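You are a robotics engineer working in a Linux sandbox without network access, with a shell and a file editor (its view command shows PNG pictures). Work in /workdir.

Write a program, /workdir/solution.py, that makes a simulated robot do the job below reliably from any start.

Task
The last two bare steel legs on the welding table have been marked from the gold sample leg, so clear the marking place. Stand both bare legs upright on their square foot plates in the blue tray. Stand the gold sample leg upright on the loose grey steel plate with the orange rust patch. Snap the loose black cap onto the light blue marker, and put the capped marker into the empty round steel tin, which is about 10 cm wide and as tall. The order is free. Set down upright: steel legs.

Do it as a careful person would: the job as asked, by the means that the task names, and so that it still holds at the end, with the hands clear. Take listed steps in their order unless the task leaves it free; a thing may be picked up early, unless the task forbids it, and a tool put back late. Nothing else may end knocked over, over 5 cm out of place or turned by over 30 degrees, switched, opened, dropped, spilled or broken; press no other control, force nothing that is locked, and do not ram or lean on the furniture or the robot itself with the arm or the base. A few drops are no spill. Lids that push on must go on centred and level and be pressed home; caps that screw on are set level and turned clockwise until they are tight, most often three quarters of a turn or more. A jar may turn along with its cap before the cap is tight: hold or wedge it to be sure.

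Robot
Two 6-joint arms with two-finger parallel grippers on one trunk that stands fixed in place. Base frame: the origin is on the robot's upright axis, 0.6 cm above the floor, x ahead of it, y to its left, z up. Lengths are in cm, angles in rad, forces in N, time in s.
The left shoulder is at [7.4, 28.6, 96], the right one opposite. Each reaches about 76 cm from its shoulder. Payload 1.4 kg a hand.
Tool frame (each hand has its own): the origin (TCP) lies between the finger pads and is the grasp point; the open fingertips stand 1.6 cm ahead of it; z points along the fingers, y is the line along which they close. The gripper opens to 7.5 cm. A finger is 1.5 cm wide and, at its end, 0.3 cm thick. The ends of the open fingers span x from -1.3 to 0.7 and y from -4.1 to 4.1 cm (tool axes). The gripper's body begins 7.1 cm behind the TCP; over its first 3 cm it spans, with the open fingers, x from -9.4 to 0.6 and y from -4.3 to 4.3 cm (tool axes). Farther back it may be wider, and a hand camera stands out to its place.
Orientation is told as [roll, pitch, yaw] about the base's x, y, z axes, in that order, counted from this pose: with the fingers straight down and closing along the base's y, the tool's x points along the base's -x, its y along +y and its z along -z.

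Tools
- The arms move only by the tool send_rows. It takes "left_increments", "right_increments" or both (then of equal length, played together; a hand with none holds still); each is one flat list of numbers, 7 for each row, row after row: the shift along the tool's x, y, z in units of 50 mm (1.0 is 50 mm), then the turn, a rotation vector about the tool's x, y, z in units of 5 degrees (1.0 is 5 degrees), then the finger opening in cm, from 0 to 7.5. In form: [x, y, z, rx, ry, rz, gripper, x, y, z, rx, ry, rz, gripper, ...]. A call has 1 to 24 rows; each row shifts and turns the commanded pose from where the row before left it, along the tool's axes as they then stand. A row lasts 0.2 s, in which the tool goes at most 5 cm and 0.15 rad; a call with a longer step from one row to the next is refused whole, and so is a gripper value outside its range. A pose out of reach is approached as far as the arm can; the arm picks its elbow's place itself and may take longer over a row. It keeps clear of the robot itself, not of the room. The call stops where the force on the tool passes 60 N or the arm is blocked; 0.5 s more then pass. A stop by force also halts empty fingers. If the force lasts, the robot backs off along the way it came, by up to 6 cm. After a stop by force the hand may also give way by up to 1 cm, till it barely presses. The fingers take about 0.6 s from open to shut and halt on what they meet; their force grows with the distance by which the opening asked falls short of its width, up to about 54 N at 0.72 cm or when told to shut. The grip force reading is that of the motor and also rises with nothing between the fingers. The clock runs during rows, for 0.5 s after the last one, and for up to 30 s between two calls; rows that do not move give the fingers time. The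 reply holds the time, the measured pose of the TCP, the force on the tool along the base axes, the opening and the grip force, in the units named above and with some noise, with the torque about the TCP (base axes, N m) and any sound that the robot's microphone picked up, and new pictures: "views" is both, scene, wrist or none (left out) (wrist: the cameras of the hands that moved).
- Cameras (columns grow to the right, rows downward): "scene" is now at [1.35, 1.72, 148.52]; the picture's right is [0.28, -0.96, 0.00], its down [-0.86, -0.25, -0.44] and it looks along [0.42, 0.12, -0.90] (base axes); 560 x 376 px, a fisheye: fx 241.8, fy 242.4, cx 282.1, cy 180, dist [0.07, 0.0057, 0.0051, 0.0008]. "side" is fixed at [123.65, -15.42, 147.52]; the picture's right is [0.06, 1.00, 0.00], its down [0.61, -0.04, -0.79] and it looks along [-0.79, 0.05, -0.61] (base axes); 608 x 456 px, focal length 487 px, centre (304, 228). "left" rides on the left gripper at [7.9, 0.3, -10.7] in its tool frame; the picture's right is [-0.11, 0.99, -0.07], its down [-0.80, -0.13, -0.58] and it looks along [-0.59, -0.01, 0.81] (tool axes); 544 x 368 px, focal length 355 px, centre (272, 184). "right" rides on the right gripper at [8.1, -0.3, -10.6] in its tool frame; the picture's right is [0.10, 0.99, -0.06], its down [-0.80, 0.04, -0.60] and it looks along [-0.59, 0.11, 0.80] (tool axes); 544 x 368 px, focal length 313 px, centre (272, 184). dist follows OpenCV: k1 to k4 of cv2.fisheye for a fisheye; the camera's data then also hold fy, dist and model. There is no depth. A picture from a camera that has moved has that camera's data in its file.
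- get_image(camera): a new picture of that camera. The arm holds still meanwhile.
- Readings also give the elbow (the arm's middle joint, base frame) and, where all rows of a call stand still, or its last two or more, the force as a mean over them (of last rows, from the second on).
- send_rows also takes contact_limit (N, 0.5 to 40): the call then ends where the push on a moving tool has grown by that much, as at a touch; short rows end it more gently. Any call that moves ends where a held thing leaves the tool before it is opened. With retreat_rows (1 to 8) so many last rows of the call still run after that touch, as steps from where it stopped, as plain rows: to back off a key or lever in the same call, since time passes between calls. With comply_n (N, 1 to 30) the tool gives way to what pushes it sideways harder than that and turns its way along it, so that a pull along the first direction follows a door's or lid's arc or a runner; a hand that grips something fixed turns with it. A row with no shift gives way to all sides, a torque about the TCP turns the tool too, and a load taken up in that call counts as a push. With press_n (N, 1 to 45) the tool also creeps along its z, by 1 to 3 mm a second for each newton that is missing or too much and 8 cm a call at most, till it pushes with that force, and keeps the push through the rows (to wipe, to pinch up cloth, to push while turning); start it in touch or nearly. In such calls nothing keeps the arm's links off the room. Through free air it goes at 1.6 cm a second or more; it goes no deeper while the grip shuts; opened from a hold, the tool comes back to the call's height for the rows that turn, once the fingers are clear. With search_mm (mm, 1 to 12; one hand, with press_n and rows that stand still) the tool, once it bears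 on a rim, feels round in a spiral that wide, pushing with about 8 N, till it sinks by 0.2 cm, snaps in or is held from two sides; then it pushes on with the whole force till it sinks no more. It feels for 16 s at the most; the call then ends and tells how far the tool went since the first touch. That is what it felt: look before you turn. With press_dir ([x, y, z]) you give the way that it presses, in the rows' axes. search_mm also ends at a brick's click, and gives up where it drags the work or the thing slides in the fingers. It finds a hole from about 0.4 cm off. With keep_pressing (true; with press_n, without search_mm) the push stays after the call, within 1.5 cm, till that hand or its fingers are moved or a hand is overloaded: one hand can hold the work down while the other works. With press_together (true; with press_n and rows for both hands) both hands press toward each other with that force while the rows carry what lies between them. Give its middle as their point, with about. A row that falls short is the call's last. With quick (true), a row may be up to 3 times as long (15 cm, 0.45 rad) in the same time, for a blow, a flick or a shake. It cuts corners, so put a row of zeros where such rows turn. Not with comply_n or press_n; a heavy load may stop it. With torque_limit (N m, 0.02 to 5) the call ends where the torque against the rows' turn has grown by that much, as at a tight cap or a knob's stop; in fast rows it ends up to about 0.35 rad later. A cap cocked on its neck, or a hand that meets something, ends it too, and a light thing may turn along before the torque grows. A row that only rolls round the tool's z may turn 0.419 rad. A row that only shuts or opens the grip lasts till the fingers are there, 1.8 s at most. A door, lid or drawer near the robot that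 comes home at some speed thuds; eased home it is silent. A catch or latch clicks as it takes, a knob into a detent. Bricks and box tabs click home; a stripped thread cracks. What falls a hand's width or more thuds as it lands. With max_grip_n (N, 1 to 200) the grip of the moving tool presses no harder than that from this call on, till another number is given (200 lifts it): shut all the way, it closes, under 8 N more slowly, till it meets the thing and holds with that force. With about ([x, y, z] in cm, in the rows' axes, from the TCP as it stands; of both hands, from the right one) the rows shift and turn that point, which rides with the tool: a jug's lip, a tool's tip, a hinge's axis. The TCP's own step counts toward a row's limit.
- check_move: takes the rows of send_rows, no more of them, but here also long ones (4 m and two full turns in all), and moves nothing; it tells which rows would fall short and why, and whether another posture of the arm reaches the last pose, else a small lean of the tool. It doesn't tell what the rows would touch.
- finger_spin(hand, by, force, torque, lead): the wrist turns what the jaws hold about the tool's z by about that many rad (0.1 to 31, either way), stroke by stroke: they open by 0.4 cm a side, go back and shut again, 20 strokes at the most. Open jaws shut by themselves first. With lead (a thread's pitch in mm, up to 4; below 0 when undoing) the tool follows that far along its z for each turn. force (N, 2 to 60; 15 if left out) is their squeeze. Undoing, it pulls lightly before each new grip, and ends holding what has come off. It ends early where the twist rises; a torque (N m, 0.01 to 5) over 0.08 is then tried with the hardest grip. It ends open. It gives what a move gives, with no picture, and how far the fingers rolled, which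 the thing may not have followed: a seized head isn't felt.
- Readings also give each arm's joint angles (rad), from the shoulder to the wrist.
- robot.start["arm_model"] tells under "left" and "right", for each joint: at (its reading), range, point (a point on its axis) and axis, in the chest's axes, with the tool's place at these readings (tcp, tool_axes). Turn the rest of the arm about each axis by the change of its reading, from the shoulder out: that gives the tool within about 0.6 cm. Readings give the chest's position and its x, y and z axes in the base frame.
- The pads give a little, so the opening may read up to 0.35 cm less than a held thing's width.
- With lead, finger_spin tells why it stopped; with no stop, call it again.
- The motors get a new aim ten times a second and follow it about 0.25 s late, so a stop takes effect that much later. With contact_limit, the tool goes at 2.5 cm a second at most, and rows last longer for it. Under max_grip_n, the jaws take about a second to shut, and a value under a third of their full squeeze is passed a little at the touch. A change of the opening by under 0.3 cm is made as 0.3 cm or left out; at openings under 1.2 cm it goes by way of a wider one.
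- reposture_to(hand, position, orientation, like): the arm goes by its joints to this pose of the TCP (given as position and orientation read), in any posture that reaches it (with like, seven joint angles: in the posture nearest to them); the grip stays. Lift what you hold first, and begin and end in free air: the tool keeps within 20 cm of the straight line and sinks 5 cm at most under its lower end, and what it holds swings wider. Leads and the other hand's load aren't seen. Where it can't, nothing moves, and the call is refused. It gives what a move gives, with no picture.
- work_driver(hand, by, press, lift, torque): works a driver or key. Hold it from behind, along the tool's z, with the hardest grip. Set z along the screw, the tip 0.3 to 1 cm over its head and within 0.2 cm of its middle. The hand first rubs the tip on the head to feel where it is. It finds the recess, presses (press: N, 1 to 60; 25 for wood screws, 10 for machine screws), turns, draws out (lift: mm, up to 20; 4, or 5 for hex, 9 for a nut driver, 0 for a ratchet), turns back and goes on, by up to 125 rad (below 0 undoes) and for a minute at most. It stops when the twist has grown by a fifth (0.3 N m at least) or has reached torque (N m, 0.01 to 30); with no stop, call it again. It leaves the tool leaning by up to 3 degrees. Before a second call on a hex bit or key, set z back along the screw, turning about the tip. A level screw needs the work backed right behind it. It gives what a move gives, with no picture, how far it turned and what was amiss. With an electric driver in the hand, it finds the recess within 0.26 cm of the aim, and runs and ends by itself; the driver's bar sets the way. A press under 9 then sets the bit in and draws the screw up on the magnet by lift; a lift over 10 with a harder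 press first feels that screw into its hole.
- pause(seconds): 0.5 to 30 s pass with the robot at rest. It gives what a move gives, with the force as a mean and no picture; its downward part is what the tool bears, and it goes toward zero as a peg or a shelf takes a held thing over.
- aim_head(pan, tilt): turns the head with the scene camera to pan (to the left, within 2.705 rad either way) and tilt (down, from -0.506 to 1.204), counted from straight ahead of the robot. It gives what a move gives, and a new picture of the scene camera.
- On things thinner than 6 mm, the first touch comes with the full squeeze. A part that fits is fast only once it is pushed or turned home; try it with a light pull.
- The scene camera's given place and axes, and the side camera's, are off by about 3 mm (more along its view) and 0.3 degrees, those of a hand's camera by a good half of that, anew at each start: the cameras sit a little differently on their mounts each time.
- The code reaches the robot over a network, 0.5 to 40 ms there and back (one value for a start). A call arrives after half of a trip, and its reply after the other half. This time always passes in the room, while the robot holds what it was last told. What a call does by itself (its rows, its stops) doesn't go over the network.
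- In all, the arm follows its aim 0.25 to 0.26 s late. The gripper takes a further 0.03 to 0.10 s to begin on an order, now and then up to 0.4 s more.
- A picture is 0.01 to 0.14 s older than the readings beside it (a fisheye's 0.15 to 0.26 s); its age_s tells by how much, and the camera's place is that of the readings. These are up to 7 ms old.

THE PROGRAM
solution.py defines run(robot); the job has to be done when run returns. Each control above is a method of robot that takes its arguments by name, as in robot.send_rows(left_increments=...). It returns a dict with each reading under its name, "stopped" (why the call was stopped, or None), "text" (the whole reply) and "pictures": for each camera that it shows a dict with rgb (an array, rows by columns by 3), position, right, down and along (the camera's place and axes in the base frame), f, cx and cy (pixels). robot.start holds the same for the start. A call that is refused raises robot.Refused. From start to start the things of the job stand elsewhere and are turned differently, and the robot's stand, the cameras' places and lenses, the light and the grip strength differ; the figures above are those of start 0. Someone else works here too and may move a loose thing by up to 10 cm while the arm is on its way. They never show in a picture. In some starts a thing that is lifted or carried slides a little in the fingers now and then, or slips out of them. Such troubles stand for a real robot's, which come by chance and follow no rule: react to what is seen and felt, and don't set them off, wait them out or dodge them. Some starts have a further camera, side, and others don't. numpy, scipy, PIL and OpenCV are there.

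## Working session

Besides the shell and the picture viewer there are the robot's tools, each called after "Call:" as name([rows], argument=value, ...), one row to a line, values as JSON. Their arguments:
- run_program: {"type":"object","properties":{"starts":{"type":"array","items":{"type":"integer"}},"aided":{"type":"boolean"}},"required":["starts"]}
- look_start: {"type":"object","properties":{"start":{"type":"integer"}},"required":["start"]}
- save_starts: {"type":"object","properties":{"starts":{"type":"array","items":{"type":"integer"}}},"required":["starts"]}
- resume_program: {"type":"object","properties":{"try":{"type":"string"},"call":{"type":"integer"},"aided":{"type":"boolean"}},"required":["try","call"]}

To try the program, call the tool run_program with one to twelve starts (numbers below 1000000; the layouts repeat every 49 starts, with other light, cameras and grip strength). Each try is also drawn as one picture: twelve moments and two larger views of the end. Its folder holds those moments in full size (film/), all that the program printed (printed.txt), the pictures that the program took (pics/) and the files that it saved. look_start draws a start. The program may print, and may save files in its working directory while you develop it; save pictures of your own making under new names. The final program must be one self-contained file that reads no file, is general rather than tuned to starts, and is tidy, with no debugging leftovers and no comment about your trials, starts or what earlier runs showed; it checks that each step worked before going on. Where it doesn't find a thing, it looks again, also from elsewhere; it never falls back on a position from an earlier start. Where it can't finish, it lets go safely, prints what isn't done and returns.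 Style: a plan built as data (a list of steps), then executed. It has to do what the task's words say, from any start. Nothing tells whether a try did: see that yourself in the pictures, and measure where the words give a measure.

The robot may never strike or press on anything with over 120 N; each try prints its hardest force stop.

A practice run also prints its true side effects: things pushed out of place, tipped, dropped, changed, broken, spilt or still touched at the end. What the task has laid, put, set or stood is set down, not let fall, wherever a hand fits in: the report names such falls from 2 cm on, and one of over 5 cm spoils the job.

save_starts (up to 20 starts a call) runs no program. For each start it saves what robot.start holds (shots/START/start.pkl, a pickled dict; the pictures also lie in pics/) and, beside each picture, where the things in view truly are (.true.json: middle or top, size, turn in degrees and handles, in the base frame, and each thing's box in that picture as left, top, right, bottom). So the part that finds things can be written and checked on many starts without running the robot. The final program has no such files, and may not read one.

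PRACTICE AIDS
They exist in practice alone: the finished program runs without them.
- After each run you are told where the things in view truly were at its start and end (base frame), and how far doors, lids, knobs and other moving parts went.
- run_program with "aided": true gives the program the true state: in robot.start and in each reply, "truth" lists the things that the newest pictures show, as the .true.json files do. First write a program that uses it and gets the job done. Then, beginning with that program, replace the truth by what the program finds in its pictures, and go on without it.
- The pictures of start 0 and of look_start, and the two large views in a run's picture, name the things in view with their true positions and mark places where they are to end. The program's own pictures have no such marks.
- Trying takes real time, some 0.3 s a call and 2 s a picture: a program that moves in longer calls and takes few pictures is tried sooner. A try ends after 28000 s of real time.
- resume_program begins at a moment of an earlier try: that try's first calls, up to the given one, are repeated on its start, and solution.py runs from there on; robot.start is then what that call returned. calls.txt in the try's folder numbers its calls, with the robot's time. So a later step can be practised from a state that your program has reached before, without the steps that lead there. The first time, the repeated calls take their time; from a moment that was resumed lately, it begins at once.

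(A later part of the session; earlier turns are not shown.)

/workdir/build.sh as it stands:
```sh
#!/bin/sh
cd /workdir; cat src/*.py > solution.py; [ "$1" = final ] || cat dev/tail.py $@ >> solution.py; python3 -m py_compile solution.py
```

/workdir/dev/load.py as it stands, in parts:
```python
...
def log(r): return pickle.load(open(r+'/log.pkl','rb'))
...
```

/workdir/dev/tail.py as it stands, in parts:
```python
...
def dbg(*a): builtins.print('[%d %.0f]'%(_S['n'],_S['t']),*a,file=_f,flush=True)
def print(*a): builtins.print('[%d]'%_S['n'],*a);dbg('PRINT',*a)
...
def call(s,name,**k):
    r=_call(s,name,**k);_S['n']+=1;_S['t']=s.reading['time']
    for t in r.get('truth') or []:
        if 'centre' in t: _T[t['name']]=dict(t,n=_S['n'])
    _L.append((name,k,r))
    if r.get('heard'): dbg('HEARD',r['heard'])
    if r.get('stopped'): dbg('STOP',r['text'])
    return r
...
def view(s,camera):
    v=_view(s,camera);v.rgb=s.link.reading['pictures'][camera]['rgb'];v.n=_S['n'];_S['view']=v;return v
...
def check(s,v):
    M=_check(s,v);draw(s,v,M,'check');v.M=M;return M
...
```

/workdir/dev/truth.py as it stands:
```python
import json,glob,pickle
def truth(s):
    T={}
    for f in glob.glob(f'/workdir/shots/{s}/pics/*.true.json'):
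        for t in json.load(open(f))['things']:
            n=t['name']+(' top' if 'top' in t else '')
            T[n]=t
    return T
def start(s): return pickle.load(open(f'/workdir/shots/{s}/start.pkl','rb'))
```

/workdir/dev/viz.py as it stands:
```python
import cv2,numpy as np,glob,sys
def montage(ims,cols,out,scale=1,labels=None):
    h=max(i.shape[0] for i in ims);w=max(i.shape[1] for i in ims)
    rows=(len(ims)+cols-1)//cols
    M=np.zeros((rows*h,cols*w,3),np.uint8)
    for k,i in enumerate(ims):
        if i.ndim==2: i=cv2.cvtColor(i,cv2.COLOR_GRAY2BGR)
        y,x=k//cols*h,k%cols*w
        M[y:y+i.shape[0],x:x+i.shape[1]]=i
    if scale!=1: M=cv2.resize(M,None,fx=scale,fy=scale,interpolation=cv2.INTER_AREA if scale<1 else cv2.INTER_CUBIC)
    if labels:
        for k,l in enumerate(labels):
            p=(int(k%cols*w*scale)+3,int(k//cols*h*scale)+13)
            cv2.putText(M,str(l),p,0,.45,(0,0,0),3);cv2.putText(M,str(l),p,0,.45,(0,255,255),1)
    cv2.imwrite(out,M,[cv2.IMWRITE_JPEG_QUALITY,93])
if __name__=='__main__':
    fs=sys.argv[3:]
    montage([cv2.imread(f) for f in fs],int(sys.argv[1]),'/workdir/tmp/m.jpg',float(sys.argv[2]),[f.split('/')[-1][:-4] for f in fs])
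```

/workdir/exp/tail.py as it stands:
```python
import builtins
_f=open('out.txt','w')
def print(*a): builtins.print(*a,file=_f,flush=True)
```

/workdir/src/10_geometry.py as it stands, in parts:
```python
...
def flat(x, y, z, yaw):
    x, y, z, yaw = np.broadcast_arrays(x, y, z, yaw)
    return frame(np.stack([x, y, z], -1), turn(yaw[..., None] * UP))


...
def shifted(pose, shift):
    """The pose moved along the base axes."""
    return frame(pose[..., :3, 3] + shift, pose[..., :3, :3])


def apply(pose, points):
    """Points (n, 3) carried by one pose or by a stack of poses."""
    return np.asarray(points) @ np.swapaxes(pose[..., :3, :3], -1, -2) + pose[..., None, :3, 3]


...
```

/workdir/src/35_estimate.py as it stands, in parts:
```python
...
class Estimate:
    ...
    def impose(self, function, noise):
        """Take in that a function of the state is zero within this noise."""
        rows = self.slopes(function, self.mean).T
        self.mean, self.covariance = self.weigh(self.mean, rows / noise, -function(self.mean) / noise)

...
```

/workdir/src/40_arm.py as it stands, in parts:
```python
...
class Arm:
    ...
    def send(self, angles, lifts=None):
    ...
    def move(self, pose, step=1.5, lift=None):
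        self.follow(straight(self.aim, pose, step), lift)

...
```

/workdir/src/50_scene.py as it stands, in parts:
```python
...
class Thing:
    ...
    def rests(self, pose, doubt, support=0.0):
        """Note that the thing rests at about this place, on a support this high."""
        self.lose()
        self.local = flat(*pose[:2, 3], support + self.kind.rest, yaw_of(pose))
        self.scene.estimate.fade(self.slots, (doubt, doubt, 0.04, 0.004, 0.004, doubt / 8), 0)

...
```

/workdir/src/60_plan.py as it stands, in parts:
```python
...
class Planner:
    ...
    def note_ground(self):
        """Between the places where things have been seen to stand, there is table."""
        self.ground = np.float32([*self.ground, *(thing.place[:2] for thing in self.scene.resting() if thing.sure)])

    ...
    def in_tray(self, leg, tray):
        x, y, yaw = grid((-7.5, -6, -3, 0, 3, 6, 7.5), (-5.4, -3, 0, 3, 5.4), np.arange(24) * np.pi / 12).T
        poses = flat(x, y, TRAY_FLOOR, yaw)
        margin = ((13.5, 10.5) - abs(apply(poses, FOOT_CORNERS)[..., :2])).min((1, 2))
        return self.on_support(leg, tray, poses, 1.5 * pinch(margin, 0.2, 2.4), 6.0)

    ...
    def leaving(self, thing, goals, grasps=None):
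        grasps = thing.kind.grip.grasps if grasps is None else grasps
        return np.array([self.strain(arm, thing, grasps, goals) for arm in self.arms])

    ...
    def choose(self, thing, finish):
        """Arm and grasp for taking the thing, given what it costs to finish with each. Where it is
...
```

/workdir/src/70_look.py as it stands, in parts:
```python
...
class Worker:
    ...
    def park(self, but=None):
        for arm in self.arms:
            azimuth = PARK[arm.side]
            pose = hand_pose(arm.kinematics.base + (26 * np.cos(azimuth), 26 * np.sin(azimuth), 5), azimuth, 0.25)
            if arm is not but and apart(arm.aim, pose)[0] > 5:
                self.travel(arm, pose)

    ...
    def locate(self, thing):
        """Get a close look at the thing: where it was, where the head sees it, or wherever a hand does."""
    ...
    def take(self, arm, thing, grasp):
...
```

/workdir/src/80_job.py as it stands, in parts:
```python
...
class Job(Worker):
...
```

```bash
cd /workdir && cat > dev/o.sh <<'E'
#!/bin/sh
# o.sh run from to [width]
awk -v a=$2 -v b=$3 '{n=substr($1,2)+0; if(n>=a&&n<=b)print}' /workdir/runs/$1/out.txt | grep -v "${SKIP:-settle}" | cut -c1-${4:-170}
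E
chmod +x dev/o.sh; SKIP=zzz dev/o.sh 013_start0 50 76; echo; SKIP=zzz dev/o.sh 013_start12 42 100
```

```text
[54 198] check right z71.2 tray 87% 0.60 e0.6/0 | second 13% 0.34!! e0.4/0 | tin 18% 0.44 e0.4/0
[54 198] > locate first bare leg
[56 204] check right z71.2 tray 47% 0.42!! e0.6/0 | marker 55% 0.59 e0.6/0 | gold 80% 0.57 e0.7/0 | first 100% 0.60 e0.5/0
[56 204] > take right first bare leg 18
[59 213] check right z71.1 tray 60% 0.62 e0.6/0 | gold 21% 0.55 e0.9/1 | first 23% 0.50 e0.7/0 | second 62% 0.49 e0.5/-1 | tin 34% 0.49 e0.4/-1
[62 218]     right settle -> None at [ 60.03 -31.66  84.91] htl [1.12 1.06 0.  ] err [0.02 0.   0.01] lift 0.0 gap 7.01
[63 220]     right fingers 0 -> None at [ 60.13 -31.7   84.92] htl [ 1.12  1.06 -0.  ] err [ 0.11 -0.04  0.03] lift 0.0 gap 1.58
[67 226]     right settle 0.4 -> None at [ 60.02 -31.7   87.56] htl [1.12 1.05 0.01] err [-0.   -0.04 -0.34] lift 7.5 gap 1.58
[69 229]     right settle 0.4 -> None at [ 60.07 -31.72  87.73] htl [1.12 1.05 0.  ] err [ 0.06 -0.06 -0.16] lift 8.1 gap 1.58
[69 229]     right weigh -> None at [ 60.07 -31.72  87.73] htl [1.12 1.05 0.  ] err [ 0.06 -0.06 -0.16] lift 8.1 gap 1.58
[69 229] > put right  blue tray
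[70 233] STOP time: 233.1
[71 234] PRINT stand the first bare leg in the tray: the right arm was stopped: stopped in row 11 (right hand): the held thing left the tool; the commanded pose is now th
[72 235] > stand first bare leg blue tray
[72 235] > locate blue tray
[74 239] check right z71.1 tray 83% 0.55 e0.7/0 | first 90% 0.10!! e23.3/32 | second 40% 0.47 e0.6/0
[74 239] > locate first bare leg
[76 244] check right z71.1 tray 47% 0.50 e0.7/0 | gold 81% 0.61 e0.8/0 | first 97% 0.15!! e23.3/32

[42 144] check left z71.7 tray 75% 0.51 e0.4/0 | gold 77% 0.53 e0.5/0
[42 144] > locate first bare leg
[44 149] check left z71.7 tray 28% 0.47 e0.4/0 | gold 22% 0.47 e0.5/0 | first 100% 0.55 e0.1/1 | plate 45% 0.59 e0.5/1
[44 149] > take left first bare leg 18
[46 157] check left z71.8 tray 35% 0.44 e0.5/1 | gold 67% 0.50 e0.5/1 | first 22% 0.56 e0.2/0
[52 165]     left settle -> None at [ 47.08 -14.87  85.66] htl [0.08 1.05 0.  ] err [-0.04  0.09  0.06] lift 0.0 gap 6.99
[53 167]     left fingers 0 -> None at [ 47.03 -14.94  85.58] htl [ 0.08  1.05 -0.  ] err [-0.09  0.02 -0.01] lift 0.0 gap 1.59
[55 171] STOP time: 171.0
[56 172] PRINT stand the first bare leg in the tray: the left arm was stopped: stopped in row 8 (left hand): the held thing left the tool; the commanded pose is now the m
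[57 173] > stand first bare leg blue tray
[57 173] > locate blue tray
[60 180] check left z71.8 tray 75% 0.53 e0.5/0 | gold 80% 0.52 e0.5/1
[60 180] > locate first bare leg
[62 185] check left z71.7 tray 33% 0.48 e0.4/0 | gold 15% 0.47 e0.5/1 | first 87% 0.55 e0.2/1
[69 213] check right z71.8 tray 58% 0.55 e0.6/0 | marker 52% 0.60 e0.5/0 | gold 38% 0.46 e0.5/0 | first 100% 0.58 e0.3/1 | second 20% 0.47 e1.1/1 | plate 70% 0.62 e0.5/1
[69 213] > take right first bare leg 18
[72 222] check right z71.8 tray 37% 0.45 e0.6/0 | gold 44% 0.51 e0.6/0 | first 21% 0.59 e0.4/1
[78 231]     right settle -> None at [ 46.7  -14.71  85.39] htl [ 0.03  1.04 -0.  ] err [ 0.19 -0.41 -0.22] lift 0.0 gap 6.99
[79 232]     right fingers 0 -> None at [ 46.67 -14.61  85.41] htl [ 0.03  1.04 -0.  ] err [ 0.16 -0.31 -0.2 ] lift 0.0 gap 1.59
[85 241]     right settle 0.4 -> None at [ 46.55 -14.73  88.11] htl [ 0.03  1.04 -0.01] err [ 0.04 -0.43 -0.51] lift 7.5 gap 1.59
[90 247]     right settle 0.4 -> None at [ 46.66 -14.68  88.39] htl [ 0.03  1.04 -0.01] err [ 0.15 -0.38 -0.22] lift 8.2 gap 1.59
[90 247]     right weigh -> None at [ 46.66 -14.68  88.39] htl [ 0.03  1.04 -0.01] err [ 0.15 -0.38 -0.22] lift 8.2 gap 1.59
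[90 247] > put right  blue tray
[91 250] STOP time: 249.5
[92 250] PRINT stand the first bare leg in the tray: the right arm was stopped: stopped in row 4 (right hand): the held thing left the tool; the commanded pose is now the
[93 252] > stand first bare leg blue tray
[93 252] > locate blue tray
[99 275] check left z71.8 tray 75% 0.53 e0.5/0 | gold 76% 0.53 e0.6/0 | first 28% 0.12!! e7.9/-2
[99 275] > locate first bare leg
```

View /workdir/runs/013_start0/film.png

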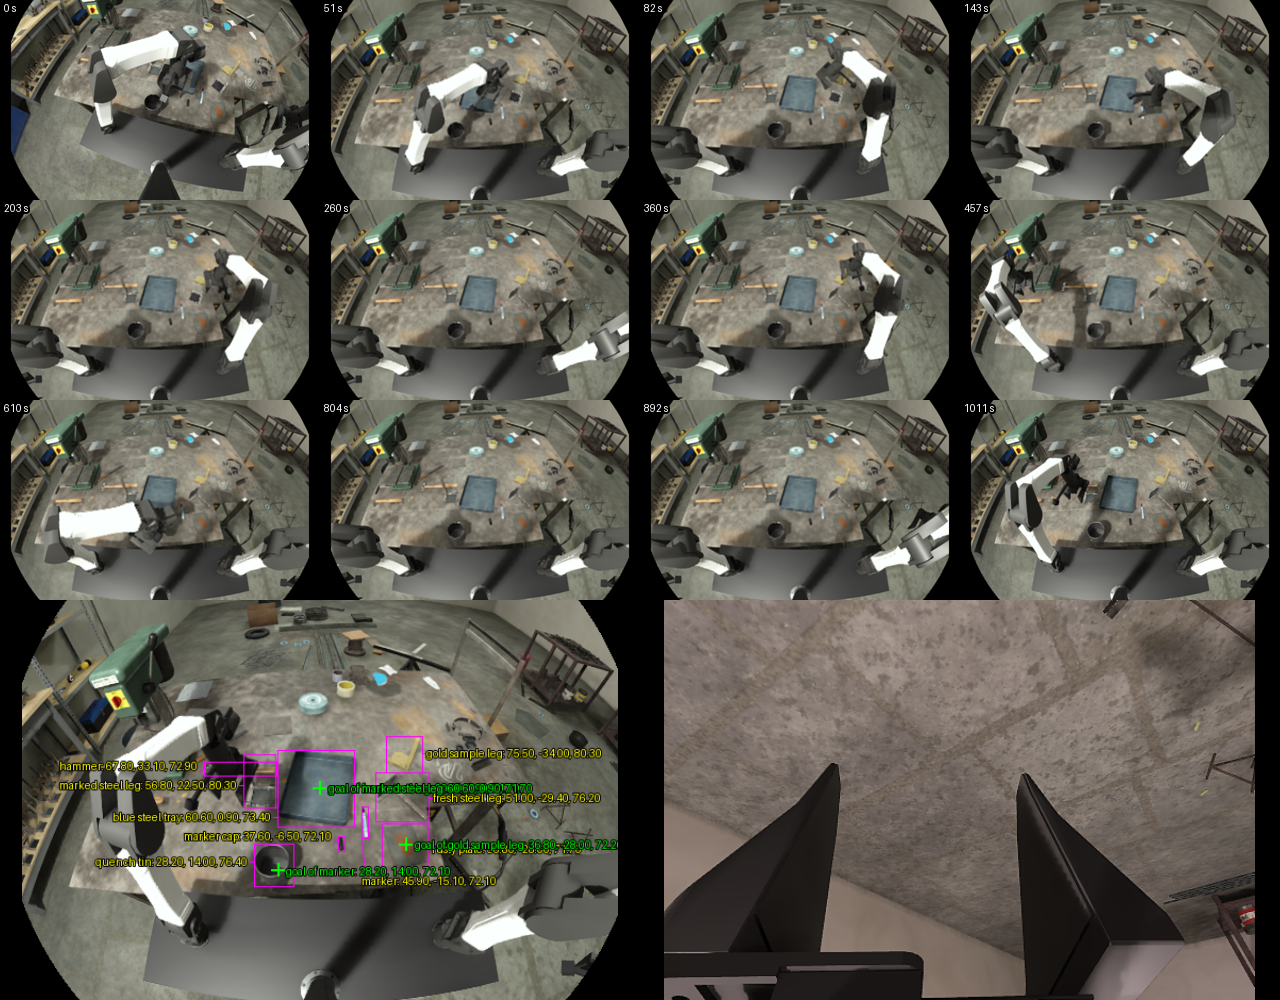

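```bash
cd /workdir && export OPENBLAS_NUM_THREADS=1 && python3 - <<'E'
exec(open('/workdir/dev/load.py').read())
for r,idx in (('013_start0',(63,64,65,69,70,71,72)),('013_start12',(53,54,55,56,57,79,80,81,90,91,92,93))):
    L=log('runs/'+r)
    for i in idx:
        n,k,x=L[i];sd='left' if 'left_increments' in k or k.get('hand')=='left' else 'right'
        print(r,i,n,len(k.get(sd+'_increments',[]))//7,x['time'],x[sd+'_position'],x[sd+'_force'],x[sd+'_finger_gap'],x[sd+'_grip_force'],x.get('heard'))
    for n,k,x in L[idx[-1]:idx[-1]+12]:
        for t in x.get('truth') or []:
            if t['name']=='fresh steel leg': print(t)
E
grep -c . runs/013_start*/out.txt; grep -h "> take.*leg" runs/013_start*/out.txt | awk '{print $NF}' | sort -n | uniq -c | tr '\n' ';'; tail -qn1 runs/013_start*/out.txt
```

```text
013_start0 63 send_rows 5 220.1 [59.85, -31.46, 84.54] [-3.7, 2.7, -1.0] 1.58 53.7 None
013_start0 64 send_rows 6 221.8 [59.93, -31.46, 84.66] [3.8, -2.1, -6.6] 1.58 54.2 None
013_start0 65 send_rows 8 223.9 [59.7, -31.44, 86.9] [-3.5, 1.6, -9.7] 1.58 53.4 None
013_start0 69 send_rows 3 228.8 [59.77, -31.48, 87.36] [-3.6, 0.8, -8.1] 1.58 54.3 None
013_start0 70 send_rows 14 233.1 [66.36, -22.78, 95.94] [0.0, 0.5, 0.3] 0.0 42.2 None
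013_start0 71 reposture_to 0 233.9 [66.36, -22.79, 95.93] [-0.9, 0.7, -0.3] 0.0 42.0 None
013_start0 72 send_rows 5 235.4 [64.9, -23.55, 98.34] [2.9, -0.4, 0.9] 0.0 41.9 None
{'name': 'fresh steel leg', 'centre': [51.0, -29.4, 76.2], 'size': [9.6, 9.6, 17.8], 'yaw': -2.0, 'tilt': 90, 'foot_top_z': [71.4, 81.0]}
{'name': 'fresh steel leg', 'centre': [51.0, -29.4, 76.2], 'size': [9.6, 9.6, 17.8], 'yaw': -2.0, 'tilt': 90, 'foot_top_z': [71.4, 81.0]}
{'name': 'fresh steel leg', 'centre': [51.0, -29.4, 76.2], 'size': [9.6, 9.6, 17.8], 'yaw': -2.0, 'tilt': 90, 'foot_top_z': [71.4, 81.0]}
{'name': 'fresh steel leg', 'centre': [51.0, -29.4, 76.2], 'size': [9.6, 9.6, 17.8], 'yaw': -2.0, 'tilt': 90, 'foot_top_z': [71.4, 81.0]}
{'name': 'fresh steel leg', 'centre': [51.0, -29.4, 76.2], 'size': [9.6, 9.6, 17.8], 'yaw': -2.0, 'tilt': 90, 'foot_top_z': [71.4, 81.0]}
{'name': 'fresh steel leg', 'centre': [51.0, -29.4, 76.2], 'size': [9.6, 9.6, 17.8], 'yaw': -2.0, 'tilt': 90, 'foot_top_z': [71.4, 81.0]}
{'name': 'fresh steel leg', 'centre': [51.0, -29.4, 76.2], 'size': [9.6, 9.6, 17.8], 'yaw': -2.0, 'tilt': 90, 'foot_top_z': [71.4, 81.0]}
{'name': 'fresh steel leg', 'centre': [51.0, -29.4, 76.2], 'size': [9.6, 9.6, 17.8], 'yaw': -2.0, 'tilt': 90, 'foot_top_z': [71.4, 81.0]}
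{'name': 'fresh steel leg', 'centre': [51.0, -29.4, 76.2], 'size': [9.6, 9.6, 17.8], 'yaw': -2.0, 'tilt': 90, 'foot_top_z': [71.4, 81.0]}
{'name': 'fresh steel leg', 'centre': [51.0, -29.4, 76.2], 'size': [9.6, 9.6, 17.8], 'yaw': -2.0, 'tilt': 90, 'foot_top_z': [71.4, 81.0]}
{'name': 'fresh steel leg', 'centre': [51.0, -29.4, 76.2], 'size': [9.6, 9.6, 17.8], 'yaw': -2.0, 'tilt': 90, 'foot_top_z': [71.4, 81.0]}
{'name': 'fresh steel leg', 'centre': [51.0, -29.4, 76.2], 'size': [9.6, 9.6, 17.8], 'yaw': -2.0, 'tilt': 90, 'foot_top_z': [71.4, 81.0]}
013_start12 53 send_rows 5 167.0 [46.51, -16.28, 87.23] [1.6, -2.7, 0.1] 1.59 55.3 None
013_start12 54 send_rows 6 168.7 [46.67, -16.17, 87.6] [7.5, -13.1, -6.1] 1.59 55.2 None
013_start12 55 send_rows 8 171.0 [47.91, -16.73, 95.96] [-0.7, 0.7, 0.6] 0.0 38.9 None
013_start12 56 reposture_to 0 171.7 [47.91, -16.73, 95.96] [-0.4, 0.3, -0.4] 0.0 38.7 None
013_start12 57 send_rows 5 173.2 [46.46, -17.03, 97.8] [3.3, -8.3, 1.4] 0.0 38.4 None
013_start12 79 send_rows 5 232.5 [46.93, -14.37, 85.83] [-1.2, -0.6, -0.5] 1.59 55.5 None
013_start12 80 send_rows 6 234.3 [47.05, -14.43, 86.04] [-0.6, 0.1, -5.2] 1.59 55.0 None
013_start12 81 send_rows 8 236.4 [46.81, -14.48, 88.27] [0.0, -0.9, -9.8] 1.59 55.3 None
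013_start12 90 send_rows 3 246.9 [46.9, -14.45, 88.82] [-3.9, -2.0, -6.5] 1.59 55.2 None
013_start12 91 send_rows 22 249.5 [50.69, -14.55, 97.06] [0.7, -0.2, 1.1] 0.0 38.4 None
013_start12 92 reposture_to 0 250.2 [50.7, -14.59, 97.06] [-0.4, -0.3, -0.8] 0.0 38.2 None
013_start12 93 send_rows 6 251.9 [48.86, -14.47, 99.47] [-2.0, -2.1, 0.1] 0.0 38.5 None
{'name': 'fresh steel leg', 'centre': [50.3, -13.4, 80.8], 'size': [9.6, 9.6, 17.8], 'yaw': -2.0, 'tilt': 0, 'foot_top_z': [71.9, 89.7]}
{'name': 'fresh steel leg', 'centre': [50.3, -13.4, 80.8], 'size': [9.6, 9.6, 17.8], 'yaw': -2.0, 'tilt': 0, 'foot_top_z': [71.9, 89.7]}
{'name': 'fresh steel leg', 'centre': [50.3, -13.4, 80.8], 'size': [9.6, 9.6, 17.8], 'yaw': -2.0, 'tilt': 0, 'foot_top_z': [71.9, 89.7]}
{'name': 'fresh steel leg', 'centre': [50.3, -13.4, 80.8], 'size': [9.6, 9.6, 17.8], 'yaw': -2.0, 'tilt': 0, 'foot_top_z': [71.9, 89.7]}
{'name': 'fresh steel leg', 'centre': [50.3, -13.4, 80.8], 'size': [9.6, 9.6, 17.8], 'yaw': -2.0, 'tilt': 0, 'foot_top_z': [71.9, 89.7]}
{'name': 'fresh steel leg', 'centre': [50.3, -13.4, 80.8], 'size': [9.6, 9.6, 17.8], 'yaw': -2.0, 'tilt': 0, 'foot_top_z': [71.9, 89.7]}
{'name': 'fresh steel leg', 'centre': [50.3, -13.4, 80.8], 'size': [9.6, 9.6, 17.8], 'yaw': -2.0, 'tilt': 0, 'foot_top_z': [71.9, 89.7]}
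{'name': 'fresh steel leg', 'centre': [50.3, -13.4, 80.8], 'size': [9.6, 9.6, 17.8], 'yaw': -2.0, 'tilt': 0, 'foot_top_z': [71.9, 89.7]}
{'name': 'fresh steel leg', 'centre': [50.3, -13.4, 80.8], 'size': [9.6, 9.6, 17.8], 'yaw': -2.0, 'tilt': 0, 'foot_top_z': [71.9, 89.7]}
{'name': 'fresh steel leg', 'centre': [50.3, -13.4, 80.8], 'size': [9.6, 9.6, 17.8], 'yaw': -2.0, 'tilt': 0, 'foot_top_z': [71.9, 89.7]}
{'name': 'fresh steel leg', 'centre': [50.3, -13.4, 80.8], 'size': [9.6, 9.6, 17.8], 'yaw': -2.0, 'tilt': 0, 'foot_top_z': [71.9, 89.7]}
{'name': 'fresh steel leg', 'centre': [50.3, -13.4, 80.8], 'size': [9.6, 9.6, 17.8], 'yaw': -2.0, 'tilt': 0, 'foot_top_z': [71.9, 89.7]}
runs/013_start0/out.txt:162
runs/013_start10/out.txt:66
runs/013_start11/out.txt:198
runs/013_start12/out.txt:237
runs/013_start14/out.txt:205
runs/013_start2/out.txt:79
runs/013_start3/out.txt:174
runs/013_start4/out.txt:189
runs/013_start5/out.txt:150
runs/013_start6/out.txt:109
runs/013_start8/out.txt:202
runs/013_start9/out.txt:252
      1 8;      3 14;      3 16;      7 18;      2 20;      6 22;      1 25;      1 40;      1 44;      2 46;      3 48;      1 50;      1 60;      1 62;      2 70;      1 86;      1 90;      1 94;      1 98;[310 1011] cpu 169
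[126 310] cpu 41
[403 901] cpu 89
[374 839] cpu 86
[503 1116] cpu 111
[149 380] cpu 45
[310 683] cpu 74
[369 846] cpu 105
[281 632] cpu 63
[247 557] cpu 58
[433 906] cpu 83
[569 1156] cpu 104
```

```bash
cd /workdir && export SKIP="settle\|check\|locate"; for s in 2 6 10 9 8 3 14; do echo S$s; dev/o.sh 013_start$s 40 215 150 | grep "take\|touch\|PRINT\|weigh\|moved" | cut -c1-135 | head -16; done
```

```text
S2
[51 189] > take left first bare leg 16
[67 216]     left weigh -> None at [53.11 31.85 88.52] htl [0.92 0.91 0.  ] err [ 0.08 -0.06 -0.07] lift 9.0 gap 1.60
[78 233]     left touch 6.0 -> True at [61.26 -1.6  88.33] htl [-0.01  0.92 -0.01] err [ 0.21 -0.24  0.46] lift 9.0 gap 1.60
[79 235] PRINT stand the first bare leg in the tray: the first bare leg didn't come down where it should
[89 252]     left touch 3.0 -> True at [43.33 -0.03 86.01] htl [ 0.01  0.91 -0.01] err [ 0.18 -0.21  0.04] lift 9.0 gap 1.60
[96 266]   seek moved first bare leg by [9.21 0.26] to [46.41 13.01 71.82]
[99 275] > take left first bare leg 16
[103 288] PRINT stand the first bare leg in the tray: the first bare leg isn't seen in its place
[111 317] > take right first bare leg 16
[129 348]     right weigh -> None at [41.57 10.39 88.71] htl [-0.29  0.9   0.01] err [0.13 0.19 0.08] lift 8.8 gap 1.60
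[139 363]     right touch 6.0 -> True at [61.23 -1.25 91.59] htl [-0.01  0.92  0.01] err [0.29 0.12 0.57] lift 8.8 gap 1.60
[140 365] PRINT stand the first bare leg in the tray: the first bare leg didn't come down where it should
[148 379]     right touch 3.0 -> True at [50.25 14.82 87.85] htl [0.6  0.91 0.  ] err [0.14 0.2  0.36] lift 8.8 gap 1.60
[149 380] PRINT stand the first bare leg in the tray: the first bare leg didn't come down where it should
[149 380] PRINT Not done: stand the first bare leg in the tray; stand the second bare leg in the tray; snap the cap onto the marker; pu
S6
[67 238] > take left first bare leg 90
[85 267]     left weigh -> None at [63.97 20.18 88.53] htl [-0.42  0.59  0.01] err [ 0.03 -0.03  0.02] lift 8.2 gap 1.58
[96 284]     left touch 3.0 -> True at [58.21 10.78 85.8 ] htl [-0.37  0.6   0.  ] err [-0.05 -0.06  0.14] lift 8.2 gap 1.58
[101 293] > take right first bare leg 22
[126 347]     right weigh -> None at [57.94 10.68 88.27] htl [ 1.19  1.36 -0.  ] err [ 0.22 -0.06 -0.19] lift 9.0 gap 1.58
[137 366]     right touch 6.0 -> True at [76.44 -9.27 91.32] htl [-0.09  1.36  0.01] err [ 0.23 -0.11 -0.12] lift 9.0 gap 1.58
[138 367] PRINT stand the first bare leg in the tray: the first bare leg didn't come down where it should
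[147 384]     right touch 3.0 -> True at [56.54  6.8  87.14] htl [ 1.2   1.36 -0.01] err [ 0.27 -0.05 -0.07] lift 9.0 gap 1.58
[154 399]   seek moved first bare leg by [1.62 0.08] to [53.3  11.33 71.61]
[154 399] > take right first bare leg 22
[175 432]     right weigh -> None at [55.77  6.07 88.66] htl [ 1.18  1.37 -0.01] err [ 0.33 -0.    0.16] lift 9.0 gap 1.58
[186 450]     right touch 6.0 -> True at [76.35 -9.17 90.49] htl [-0.09  1.36  0.01] err [ 0.18  0.01 -0.19] lift 9.0 gap 1.58
[187 452] PRINT stand the first bare leg in the tray: the first bare leg didn't come down where it should
[197 470]     right touch 3.0 -> True at [56.61  6.93 86.56] htl [ 1.2   1.36 -0.01] err [ 0.34  0.09 -0.08] lift 9.0 gap 1.58
[204 485] > take right first bare leg 22
S10
[53 188] > take right first bare leg 62
[69 214]     right weigh -> None at [ 59.22 -23.62  87.29] htl [ 0.24  0.45 -0.  ] err [ 0.01 -0.11 -0.24] lift 8.3 gap 1.59
[77 227]     right touch 3.0 -> True at [ 49.91 -11.84  84.68] htl [0.16 0.45 0.  ] err [-0.22 -0.04  0.12] lift 8.3 gap 1.59
[82 236] > take right first bare leg 60
[90 253]     right weigh -> None at [ 49.63 -11.86  87.44] htl [ 0.17  0.3  -0.  ] err [-0.05 -0.02 -0.1 ] lift 8.4 gap 1.59
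[98 266]     right touch 3.0 -> True at [ 51.1  -17.03  89.44] htl [ 1.05  0.31 -0.  ] err [-0.19 -0.09  0.75] lift 8.4 gap 1.59
[99 268] PRINT stand the first bare leg in the tray: the first bare leg didn't come down where it should
[107 280]     right touch 3.0 -> True at [ 51.27 -16.96  89.7 ] htl [ 1.06  0.31 -0.01] err [-0.02 -0.02  0.94] lift 8.4 gap 1.59
[108 282] PRINT stand the first bare leg in the tray: the first bare leg didn't come down where it should
[116 295]     right touch 3.0 -> True at [ 51.34 -16.88  89.66] htl [ 1.05  0.31 -0.01] err [0.05 0.06 0.98] lift 8.4 gap 1.59
[117 296] PRINT stand the first bare leg in the tray: the first bare leg didn't come down where it should
[125 309]     right touch 3.0 -> True at [ 51.3  -16.92  89.66] htl [ 1.06  0.31 -0.01] err [0.01 0.03 0.96] lift 8.4 gap 1.59
[126 310] PRINT stand the first bare leg in the tray: the first bare leg didn't come down where it should
[126 310] PRINT Not done: stand the first bare leg in the tray; stand the second bare leg in the tray; snap the cap onto the marker; pu
S9
[68 239] > take left first bare leg 20
[89 272]     left weigh -> None at [ 56.09 -17.86  88.71] htl [-0.29  1.21 -0.01] err [-0.02 -0.19 -0.3 ] lift 9.0 gap 1.59
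[100 289]     left touch 6.0 -> True at [69.67 17.93 91.13] htl [-0.15  1.22  0.  ] err [-0.08 -0.13 -0.31] lift 9.0 gap 1.59
[101 290] PRINT stand the first bare leg in the tray: the first bare leg didn't come down where it should
[109 308]     left touch 3.0 -> True at [49.14 18.36 86.24] htl [0.91 1.22 0.01] err [-0.17  0.14  0.16] lift 9.0 gap 1.59
[117 325] > take left first bare leg 14
[131 351]     left weigh -> None at [49.06 17.95 88.87] htl [0.89 0.75 0.  ] err [-0.22 -0.15 -0.11] lift 8.3 gap 1.59
[140 369]     left touch 6.0 -> True at [66.79 18.75 86.37] htl [-0.14  0.77  0.  ] err [-0.1  -0.    0.11] lift 8.3 gap 1.59
[149 386] > take left second bare leg 14
[168 419]     left weigh -> None at [47.75 43.96 88.7 ] htl [-0.91  0.75 -0.  ] err [-0.06 -0.15 -0.23] lift 9.7 gap 1.57
[179 441]     left touch 6.0 -> True at [62.57  7.04 89.32] htl [-0.14  0.79 -0.01] err [ 0.35 -0.2   0.77] lift 9.7 gap 1.57
[180 443] PRINT stand the second bare leg in the tray: the second bare leg didn't come down where it should
[188 457]     left touch 3.0 -> True at [55.36 -9.61 88.77] htl [-0.58  0.78 -0.  ] err [ 0.24 -0.32  0.65] lift 9.7 gap 1.57
[189 458] PRINT stand the second bare leg in the tray: the second bare leg didn't come down where it should
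[198 472]     left touch 3.0 -> True at [55.38 -9.67 87.65] htl [-0.58  0.78 -0.  ] err [ 0.26 -0.38  0.63] lift 9.7 gap 1.57
[205 487] > take left second bare leg 14
S8
[49 175] > take left first bare leg 25
[67 205]     left weigh -> None at [ 54.31 -23.36  90.44] htl [-0.28  1.52 -0.01] err [ 0.06 -0.17  0.42] lift 8.9 gap 1.60
[78 223]     left touch 6.0 -> True at [74.06 -3.87 89.87] htl [-0.37  1.51  0.  ] err [ 0.14  0.01 -0.35] lift 8.9 gap 1.60
[79 225] PRINT stand the first bare leg in the tray: the first bare leg didn't come down where it should
[87 239]     left touch 3.0 -> True at [ 51.36 -18.16  88.72] htl [-1.48  1.51  0.01] err [ 0.04 -0.13 -0.15] lift 8.9 gap 1.60
[93 252]   seek moved first bare leg by [1.24 0.  ] to [ 54.87 -21.22  71.46]
[99 278] > take right first bare leg 48
[114 305]     right weigh -> None at [ 50.34 -17.43  88.13] htl [ 0.07  1.34 -0.  ] err [-0.12  0.02 -0.18] lift 7.5 gap 1.60
[125 323]     right touch 6.0 -> True at [74.23 -1.24 86.9 ] htl [0.14 1.36 0.01] err [0.1  0.11 0.02] lift 7.5 gap 1.60
[138 361] > take left second bare leg 70
[153 387]     left weigh -> None at [60.84 34.66 88.18] htl [-1.09  1.05  0.  ] err [ 0.02 -0.02  0.04] lift 7.5 gap 1.60
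[167 410]     left touch 6.0 -> True at [70.61  6.08 86.04] htl [-0.12  1.07  0.  ] err [ 0.06 -0.07 -0.07] lift 7.5 gap 1.60
[178 432] > take left marker 3
[189 452]     left touch 0.8 -> True at [41.38 -7.11 72.93] htl [ 0.35  0.25 -0.  ] err [-0.13 -0.15 -0.01] lift 0.0 gap 3.99
[204 477]     left touch 3.0 -> True at [45.13  6.17 72.79] htl [1.2  0.25 0.  ] err [-0.08  0.01  0.01] lift 0.0 gap 1.18
[212 493] > take left cap 4
S3
[49 176] > take left first bare leg 98
[67 206]     left weigh -> None at [57.41 30.38 88.98] htl [-0.25  1.19 -0.  ] err [-0.08  0.02 -0.18] lift 8.3 gap 1.60
[77 222]     left touch 6.0 -> True at [66.67 -3.16 87.29] htl [-1.08  1.2  -0.  ] err [-0.08  0.06 -0.2 ] lift 8.3 gap 1.60
[90 262] > take right second bare leg 18
[107 291]     right weigh -> None at [ 59.67 -31.21  89.13] htl [0.35 1.05 0.  ] err [ 0.13 -0.09 -0.14] lift 8.4 gap 1.60
[120 312]     right touch 6.0 -> True at [ 72.23 -13.83  87.98] htl [ 0.48  1.05 -0.  ] err [-0.05 -0.01  0.02] lift 8.4 gap 1.60
[125 321]   seek moved second bare leg by [8.57 1.75] to [ 75.75 -16.71  72.47]
[127 327]   seek moved second bare leg by [2.1  0.55] to [ 76.06 -14.64  72.5 ]
[129 332]   seek moved second bare leg by [3.93 0.67] to [ 73.73 -17.8   72.47]
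[131 338]   seek moved second bare leg by [4.18 0.53] to [ 76.59 -14.77  72.48]
[133 344]   seek moved second bare leg by [1.36 0.2 ] to [ 77.77 -15.41  72.49]
[133 344] > take right second bare leg 48
[154 378]     right weigh -> None at [ 72.44 -13.98  88.92] htl [ 0.53  1.35 -0.02] err [ 0.14 -0.11 -0.36] lift 8.4 gap 1.55
[164 392]     right touch 6.0 -> True at [71.47 -7.04 92.44] htl [ 0.74  1.38 -0.04] err [ 0.57 -0.16  0.35] lift 8.4 gap 1.56
[165 393] PRINT stand the second bare leg in the tray: the second bare leg didn't come down where it should
[176 412]     right touch 3.0 -> True at [ 54.15 -18.06  86.88] htl [ 0.39  1.37 -0.02] err [ 0.31 -0.08  0.52] lift 8.4 gap 1.55
S14
[87 287] PRINT find the things: the rusty plate is nowhere to be seen
[145 470] > take left first bare leg 94
[160 498]     left weigh -> None at [50.86 28.78 89.63] htl [ 0.59  0.91 -0.01] err [0.08 0.04 0.2 ] lift 8.7 gap 1.58
[172 518]     left touch 6.0 -> True at [65.64  1.98 88.58] htl [-0.43  0.92  0.  ] err [ 0.1  -0.05  0.66] lift 8.7 gap 1.58
[181 537] > take left second bare leg 46
[199 567]     left weigh -> None at [ 46.89 -18.4   89.15] htl [-0.12  1.2  -0.01] err [-0.02 -0.12 -0.15] lift 8.5 gap 1.58
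[210 584]     left touch 6.0 -> True at [73.74 10.26 91.56] htl [-0.44  1.21  0.  ] err [-0.12  0.04 -0.1 ] lift 8.5 gap 1.58
[211 585] PRINT stand the second bare leg in the tray: the second bare leg didn't come down where it should
```

```bash
cd /workdir && cat >> dev/tail.py <<'E'
def quick(robot):
    _L.append(('start',{},robot.start))
    job=Job(robot)
    for t in robot.start.get('truth') or []:
        if 'centre' in t: _T[t['name']]=t
    job.park();job.link.call("aim_head", pan=0.0, tilt=0.95)
    N={'blue tray':'blue steel tray','gold leg':'gold sample leg','tin':'quench tin','cap':'marker cap','first bare leg':'fresh steel leg','second bare leg':'marked steel leg'}
    sc=job.scene
    for n,t in sc.things.items():
        c=_T[N.get(n,n)];t.rests(flat(*c['centre'],np.radians(c['yaw'])+('marker' in c['name'])*np.pi/2),.3);t.sure=True
    z=_T['marker']['centre'][2]-.65
    sc.estimate.impose(lambda s:s[...,sc.height]+72-z,.2);sc.check(sc.view('scene'));job.planner.note_ground();job.o=1
    return job
def experiment(f):
    global _run
    _run=lambda robot:f(quick(robot))
E
cat > dev/x_hold.py <<'E'
@experiment
def _(job):
    leg=job.bare[0]
    job.locate(leg)
    arm,grasp,stop=job.planner.choose(leg,job.planner.leaving(leg,job.planner.in_tray(leg,job.tray)).min(-1))
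    def T(tag):
        job.link.call('get_image',camera=arm.side);t=_T['fresh steel leg'];P=leg.pose
        dbg(tag,'rel',np.array(t['centre'])-apply(P,[(0,0,8.9)])[0],'tilt',t['tilt'],'foot',t['foot_top_z'][0],'gap',arm.gap,'err',(arm.pose-arm.aim)[:3,3],'' if t['n']==_S['n'] else 'STALE')
    f=arm.fingers
    def fingers(o): f(o);T('grip')
    arm.fingers=fingers
    w=arm.weigh
    def weigh(): T('lifted');w()
    arm.weigh=weigh
    try:
        job.take(arm,leg,grasp);T('taken')
        for i in range(8):
            arm.send([arm.goal]*12);T('hold')
        A=arm.aim
        for i in range(5):
            arm.move(shifted(A,(0,0,3)),2);T('up')
            arm.move(shifted(A,(-5,3,3)),2);T('over')
            arm.move(shifted(A,(0,0,3)),2);arm.move(A,.6);T('down')
    except Setback as e:
        dbg('SETBACK',e);T('end')
E
./build.sh dev/x_hold.py
```

```text
(no output)
```

Call:
run_program(starts=[0,2,10,12,9], aided=true)

```text
start 0: the program ran to its end; ended at 118 s after 78 calls; force stops 0; side effects: leg work is still touched; picture: runs/014_start0/film.png
truly, at the start (base frame, cm): fresh steel leg middle [57.6, -26.6, 80.3], turned 63.0 degrees; blue steel tray top [60.6, 0.9, 71.7], turned 171.0 degrees; marked steel leg middle [56.8, 22.5, 80.3], turned 179.0 degrees; gold sample leg middle [75.5, -34.0, 80.3], turned -34.0 degrees; rusty plate middle [36.8, -28.0, 71.7], turned 10.0 degrees; marker middle [45.9, -15.1, 72.1], turned -89.0 degrees; quench tin middle [28.2, 14.0, 76.4], turned 45.0 degrees; marker cap middle [37.6, -6.5, 72.1], turned -86.0 degrees; blue steel tray middle [60.6, 0.9, 73.4], turned 171.0 degrees
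truly, at the end (base frame, cm): fresh steel leg middle [57.8, -26.6, 84.1], turned 64.0 degrees; blue steel tray top [60.6, 0.9, 71.7], turned 171.0 degrees; marked steel leg middle [56.8, 22.5, 80.3], turned 179.0 degrees; gold sample leg middle [75.5, -34.0, 80.3], turned -34.0 degrees; rusty plate middle [36.8, -28.0, 71.7], turned 10.0 degrees; marker middle [45.9, -15.1, 72.1], turned -89.0 degrees; quench tin middle [28.2, 14.0, 76.4], turned 45.0 degrees; blue steel tray middle [60.6, 0.9, 73.4], turned 171.0 degrees; marker cap middle [37.6, -6.5, 72.1], turned -86.0 degrees; electrode stub middle [73.9, -61.3, 71.7], turned -68.0 degrees; tape scrap middle [55.2, -69.4, 71.6], its own corners [[53.4, -68.2, 71.5], [54.8, -71.5, 71.9], [57.0, -70.5, 71.9], [55.6, -67.3, 71.5]], 100% lying open; steel clip middle [83.7, -64.8, 72.4], turned -93.0 degrees

start 2: the program crashed; ended at 22 s after 6 calls; force stops 0; side effects: none; picture: runs/014_start2/film.png
truly, at the start (base frame, cm): fresh steel leg middle [51.8, -31.6, 81.0], turned -105.0 degrees; blue steel tray top [67.6, -3.3, 72.4], turned -90.0 degrees; marked steel leg middle [52.3, 37.5, 81.0], turned 53.0 degrees; gold sample leg middle [70.4, -25.3, 81.0], turned 2.0 degrees; rusty plate middle [30.1, -22.2, 72.4], turned 60.0 degrees; marker middle [38.5, -6.2, 72.8], turned -105.0 degrees; quench tin middle [27.0, 13.7, 77.1], turned 128.0 degrees; marker cap middle [32.5, 0.3, 72.8], turned -94.0 degrees; tape scrap middle [41.1, -64.5, 72.3], its own corners [[39.5, -63.1, 72.2], [40.4, -66.5, 72.6], [42.7, -65.8, 72.6], [41.8, -62.4, 72.2]], 100% lying open
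truly, at the end (base frame, cm): fresh steel leg middle [51.8, -31.6, 81.0], turned -105.0 degrees; blue steel tray top [67.6, -3.3, 72.4], turned -90.0 degrees; marked steel leg middle [52.3, 37.5, 81.0], turned 53.0 degrees; gold sample leg middle [70.4, -25.3, 81.0], turned 2.0 degrees; rusty plate middle [30.1, -22.2, 72.4], turned 60.0 degrees; marker middle [38.5, -6.2, 72.8], turned -105.0 degrees; quench tin middle [27.0, 13.7, 77.1], turned 128.0 degrees
Traceback (most recent call last):
  File "solution.py", line 1767, in run
    try: _run(robot)
         ~~~~^^^^^^^
  File "solution.py", line 1785, in <lambda>
    _run=lambda robot:f(quick(robot))
                        ~~~~~^^^^^^^
  File "solution.py", line 1779, in quick
    c=_T[N.get(n,n)];t.rests(flat(*c['centre'],np.radians(c['yaw'])+('marker' in c['name'])*np.pi/2),.3);t.sure=True
      ~~^^^^^^^^^^^^
KeyError: 'blue steel tray'

start 10: the program crashed; ended at 19 s after 5 calls; force stops 0; side effects: none; picture: runs/014_start10/film.png
truly, at the start (base frame, cm): fresh steel leg middle [55.6, -28.4, 80.2], turned -167.0 degrees; blue steel tray top [69.1, 2.2, 71.5], turned -174.0 degrees; marked steel leg middle [51.7, 38.1, 80.2], turned 50.0 degrees; gold sample leg middle [72.2, -19.0, 80.2], turned 174.0 degrees; rusty plate middle [28.3, -22.5, 71.5], turned -52.0 degrees; marker middle [46.5, -4.6, 71.9], turned -94.0 degrees; quench tin middle [39.0, 25.9, 76.3], turned -2.0 degrees; marker cap middle [38.0, 2.9, 72.0], turned -88.0 degrees; tape scrap middle [53.2, -60.6, 71.4], its own corners [[51.4, -59.4, 71.3], [52.7, -62.7, 71.7], [55.0, -61.8, 71.7], [53.6, -58.5, 71.3]], 100% lying open
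truly, at the end (base frame, cm): fresh steel leg middle [55.6, -28.4, 80.2], turned -167.0 degrees; blue steel tray top [69.1, 2.2, 71.5], turned -174.0 degrees; marked steel leg middle [51.7, 38.1, 80.2], turned 50.0 degrees; gold sample leg middle [72.2, -19.0, 80.2], turned 174.0 degrees; rusty plate middle [28.3, -22.5, 71.5], turned -52.0 degrees; marker middle [46.5, -4.6, 71.9], turned -94.0 degrees; quench tin middle [39.0, 25.9, 76.3], turned -2.0 degrees
Traceback (most recent call last):
  File "solution.py", line 1767, in run
    try: _run(robot)
         ~~~~^^^^^^^
  File "solution.py", line 1785, in <lambda>
    _run=lambda robot:f(quick(robot))
                        ~~~~~^^^^^^^
  File "solution.py", line 1779, in quick
    c=_T[N.get(n,n)];t.rests(flat(*c['centre'],np.radians(c['yaw'])+('marker' in c['name'])*np.pi/2),.3);t.sure=True
      ~~^^^^^^^^^^^^
KeyError: 'blue steel tray'

start 12: the program crashed; ended at 18 s after 5 calls; force stops 0; side effects: none; picture: runs/014_start12/film.png
truly, at the start (base frame, cm): fresh steel leg middle [50.9, -10.7, 80.8], turned 4.0 degrees; blue steel tray top [69.6, 16.7, 72.1], turned -164.0 degrees; marked steel leg middle [49.7, 55.5, 80.8], turned 54.0 degrees; gold sample leg middle [75.1, -8.5, 80.8], turned -25.0 degrees; rusty plate middle [30.6, -8.3, 72.1], turned 53.0 degrees; marker middle [41.5, 4.1, 72.5], turned -68.0 degrees; quench tin middle [38.4, 25.0, 76.9], turned -121.0 degrees; marker cap middle [34.1, 12.0, 72.6], turned -85.0 degrees; tape scrap middle [52.3, -50.7, 72.0], its own corners [[50.4, -49.6, 71.9], [51.9, -52.8, 72.3], [54.1, -51.8, 72.3], [52.6, -48.6, 71.9]], 100% lying open
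truly, at the end (base frame, cm): fresh steel leg middle [50.9, -10.7, 80.8], turned 4.0 degrees; blue steel tray top [69.6, 16.7, 72.1], turned -164.0 degrees; marked steel leg middle [49.7, 55.5, 80.8], turned 54.0 degrees; gold sample leg middle [75.1, -8.5, 80.8], turned -25.0 degrees; rusty plate middle [30.6, -8.3, 72.1], turned 53.0 degrees; marker middle [41.5, 4.1, 72.5], turned -68.0 degrees; quench tin middle [38.4, 25.0, 76.9], turned -121.0 degrees
Traceback (most recent call last):
  File "solution.py", line 1767, in run
    try: _run(robot)
         ~~~~^^^^^^^
  File "solution.py", line 1785, in <lambda>
    _run=lambda robot:f(quick(robot))
                        ~~~~~^^^^^^^
  File "solution.py", line 1779, in quick
    c=_T[N.get(n,n)];t.rests(flat(*c['centre'],np.radians(c['yaw'])+('marker' in c['name'])*np.pi/2),.3);t.sure=True
      ~~^^^^^^^^^^^^
KeyError: 'blue steel tray'

start 9: the program crashed; ended at 20 s after 5 calls; force stops 0; side effects: none; picture: runs/014_start9/film.png
truly, at the start (base frame, cm): fresh steel leg middle [61.1, -15.2, 81.6], turned -17.0 degrees; blue steel tray top [70.5, 15.6, 72.9], turned 82.0 degrees; marked steel leg middle [53.6, 42.8, 81.6], turned -52.0 degrees; gold sample leg middle [80.0, -16.5, 81.6], turned -76.0 degrees; rusty plate middle [41.1, -10.9, 72.9], turned 164.0 degrees; marker middle [45.3, 8.3, 73.3], turned -73.0 degrees; quench tin middle [25.1, 21.3, 77.7], turned -76.0 degrees; marker cap middle [34.9, 13.7, 73.4], turned -84.0 degrees; tape scrap middle [54.5, -48.6, 72.9], its own corners [[52.7, -47.5, 72.7], [54.2, -50.7, 73.2], [56.4, -49.7, 73.2], [54.8, -46.5, 72.7]], 100% lying open
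truly, at the end (base frame, cm): fresh steel leg middle [61.1, -15.2, 81.6], turned -17.0 degrees; blue steel tray top [70.5, 15.6, 72.9], turned 82.0 degrees; marked steel leg middle [53.6, 42.8, 81.6], turned -52.0 degrees; gold sample leg middle [80.0, -16.5, 81.6], turned -76.0 degrees; rusty plate middle [41.1, -10.9, 72.9], turned 164.0 degrees; marker middle [45.3, 8.3, 73.3], turned -73.0 degrees; quench tin middle [25.1, 21.3, 77.7], turned -76.0 degrees
Traceback (most recent call last):
  File "solution.py", line 1767, in run
    try: _run(robot)
         ~~~~^^^^^^^
  File "solution.py", line 1785, in <lambda>
    _run=lambda robot:f(quick(robot))
                        ~~~~~^^^^^^^
  File "solution.py", line 1779, in quick
    c=_T[N.get(n,n)];t.rests(flat(*c['centre'],np.radians(c['yaw'])+('marker' in c['name'])*np.pi/2),.3);t.sure=True
      ~~^^^^^^^^^^^^
KeyError: 'blue steel tray'
```

```bash
cd /workdir; for s in 0 2 10 12 9; do echo S$s; grep " rel \|take\|SETB" runs/014_start$s/out.txt | cut -c1-120 | sed 's/  */ /g'; done
```

```text
S0
[10 32] > take right first bare leg 92
[17 46] grip rel [-0.01 -0.05 0.04] tilt 0 foot 71.4 gap 1.58 err [ 0.01 -0.08 -0.02] 
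[20 50] lifted rel [-0.26 -0.02 0.04] tilt 1 foot 73.6 gap 1.58 err [-0.16 -0.03 -0.63] 
[27 58] taken rel [-0.25 -0.08 -0.02] tilt 0 foot 74.1 gap 1.58 err [ 0.13 0.04 -0.23] 
[29 60] hold rel [-0.25 -0.05 -0.04] tilt 0 foot 74.1 gap 1.58 err [ 0.13 0.01 -0.21] 
[31 64] hold rel [-0.25 -0.05 -0.04] tilt 0 foot 74.1 gap 1.58 err [ 0.13 0.01 -0.21] 
[33 66] hold rel [-0.25 -0.05 -0.04] tilt 0 foot 74.1 gap 1.58 err [ 0.13 0.01 -0.21] 
[35 69] hold rel [-0.25 -0.05 -0.04] tilt 0 foot 74.1 gap 1.58 err [ 0.13 0.01 -0.21] 
[37 72] hold rel [-0.25 -0.05 -0.05] tilt 0 foot 74.1 gap 1.58 err [ 0.13 0.01 -0.2 ] 
[39 75] hold rel [-0.25 -0.05 -0.05] tilt 0 foot 74.1 gap 1.58 err [ 0.13 0.01 -0.2 ] 
[41 78] hold rel [-0.25 -0.05 -0.05] tilt 0 foot 74.1 gap 1.58 err [ 0.13 0.01 -0.2 ] 
[43 81] hold rel [-0.25 -0.05 -0.05] tilt 0 foot 74.1 gap 1.58 err [ 0.13 0.01 -0.2 ] 
[45 83] up rel [-0.2 -0.06 -0.01] tilt 1 foot 77.7 gap 1.58 err [0.48 0.01 0.49] 
[47 84] over rel [-0.06 0.09 0.25] tilt 1 foot 77.7 gap 1.58 err [0.39 0.05 0.21] 
[50 89] down rel [-0.25 -0.12 -0.01] tilt 1 foot 75.2 gap 1.58 err [ 0.34 -0.04 0.88] 
[52 90] up rel [-0.2 -0.03 0.03] tilt 0 foot 77.4 gap 1.58 err [ 0.33 -0.12 0.03] 
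[54 92] over rel [-0.08 0.11 0.21] tilt 1 foot 77.8 gap 1.58 err [0.42 0.03 0.24] 
[57 96] down rel [-0.28 -0.03 -0.05] tilt 1 foot 75.0 gap 1.58 err [ 0.35 -0.02 0.84] 
[59 98] up rel [-0.28 -0.08 0.02] tilt 0 foot 77.4 gap 1.58 err [0.41 0.03 0.05] 
[61 99] over rel [-0.17 0.08 0.17] tilt 0 foot 77.6 gap 1.58 err [0.58 0.04 0.07] 
[64 104] down rel [-0.24 0.07 -0.08] tilt 1 foot 75.1 gap 1.58 err [ 0.42 -0.13 0.95] 
[66 105] up rel [-0.2 -0.1 -0.03] tilt 0 foot 77.4 gap 1.58 err [0.43 0.04 0.09] 
[68 107] over rel [-0.09 0.07 0.27] tilt 1 foot 77.8 gap 1.58 err [0.42 0.06 0.27] 
[71 111] down rel [-0.24 -0.04 0.02] tilt 1 foot 75.2 gap 1.58 err [ 0.5 -0.11 0.96] 
[73 112] up rel [-0.23 0.04 0.04] tilt 1 foot 77.6 gap 1.58 err [ 0.43 -0.2 0.33] 
[75 114] over rel [-0.13 0.15 0.21] tilt 0 foot 77.8 gap 1.58 err [ 0.36 -0.01 0.33] 
[78 118] down rel [-0.27 0.01 0.02] tilt 1 foot 75.1 gap 1.58 err [ 0.34 -0.08 0.85] 
S2
S10
S12
S9
```

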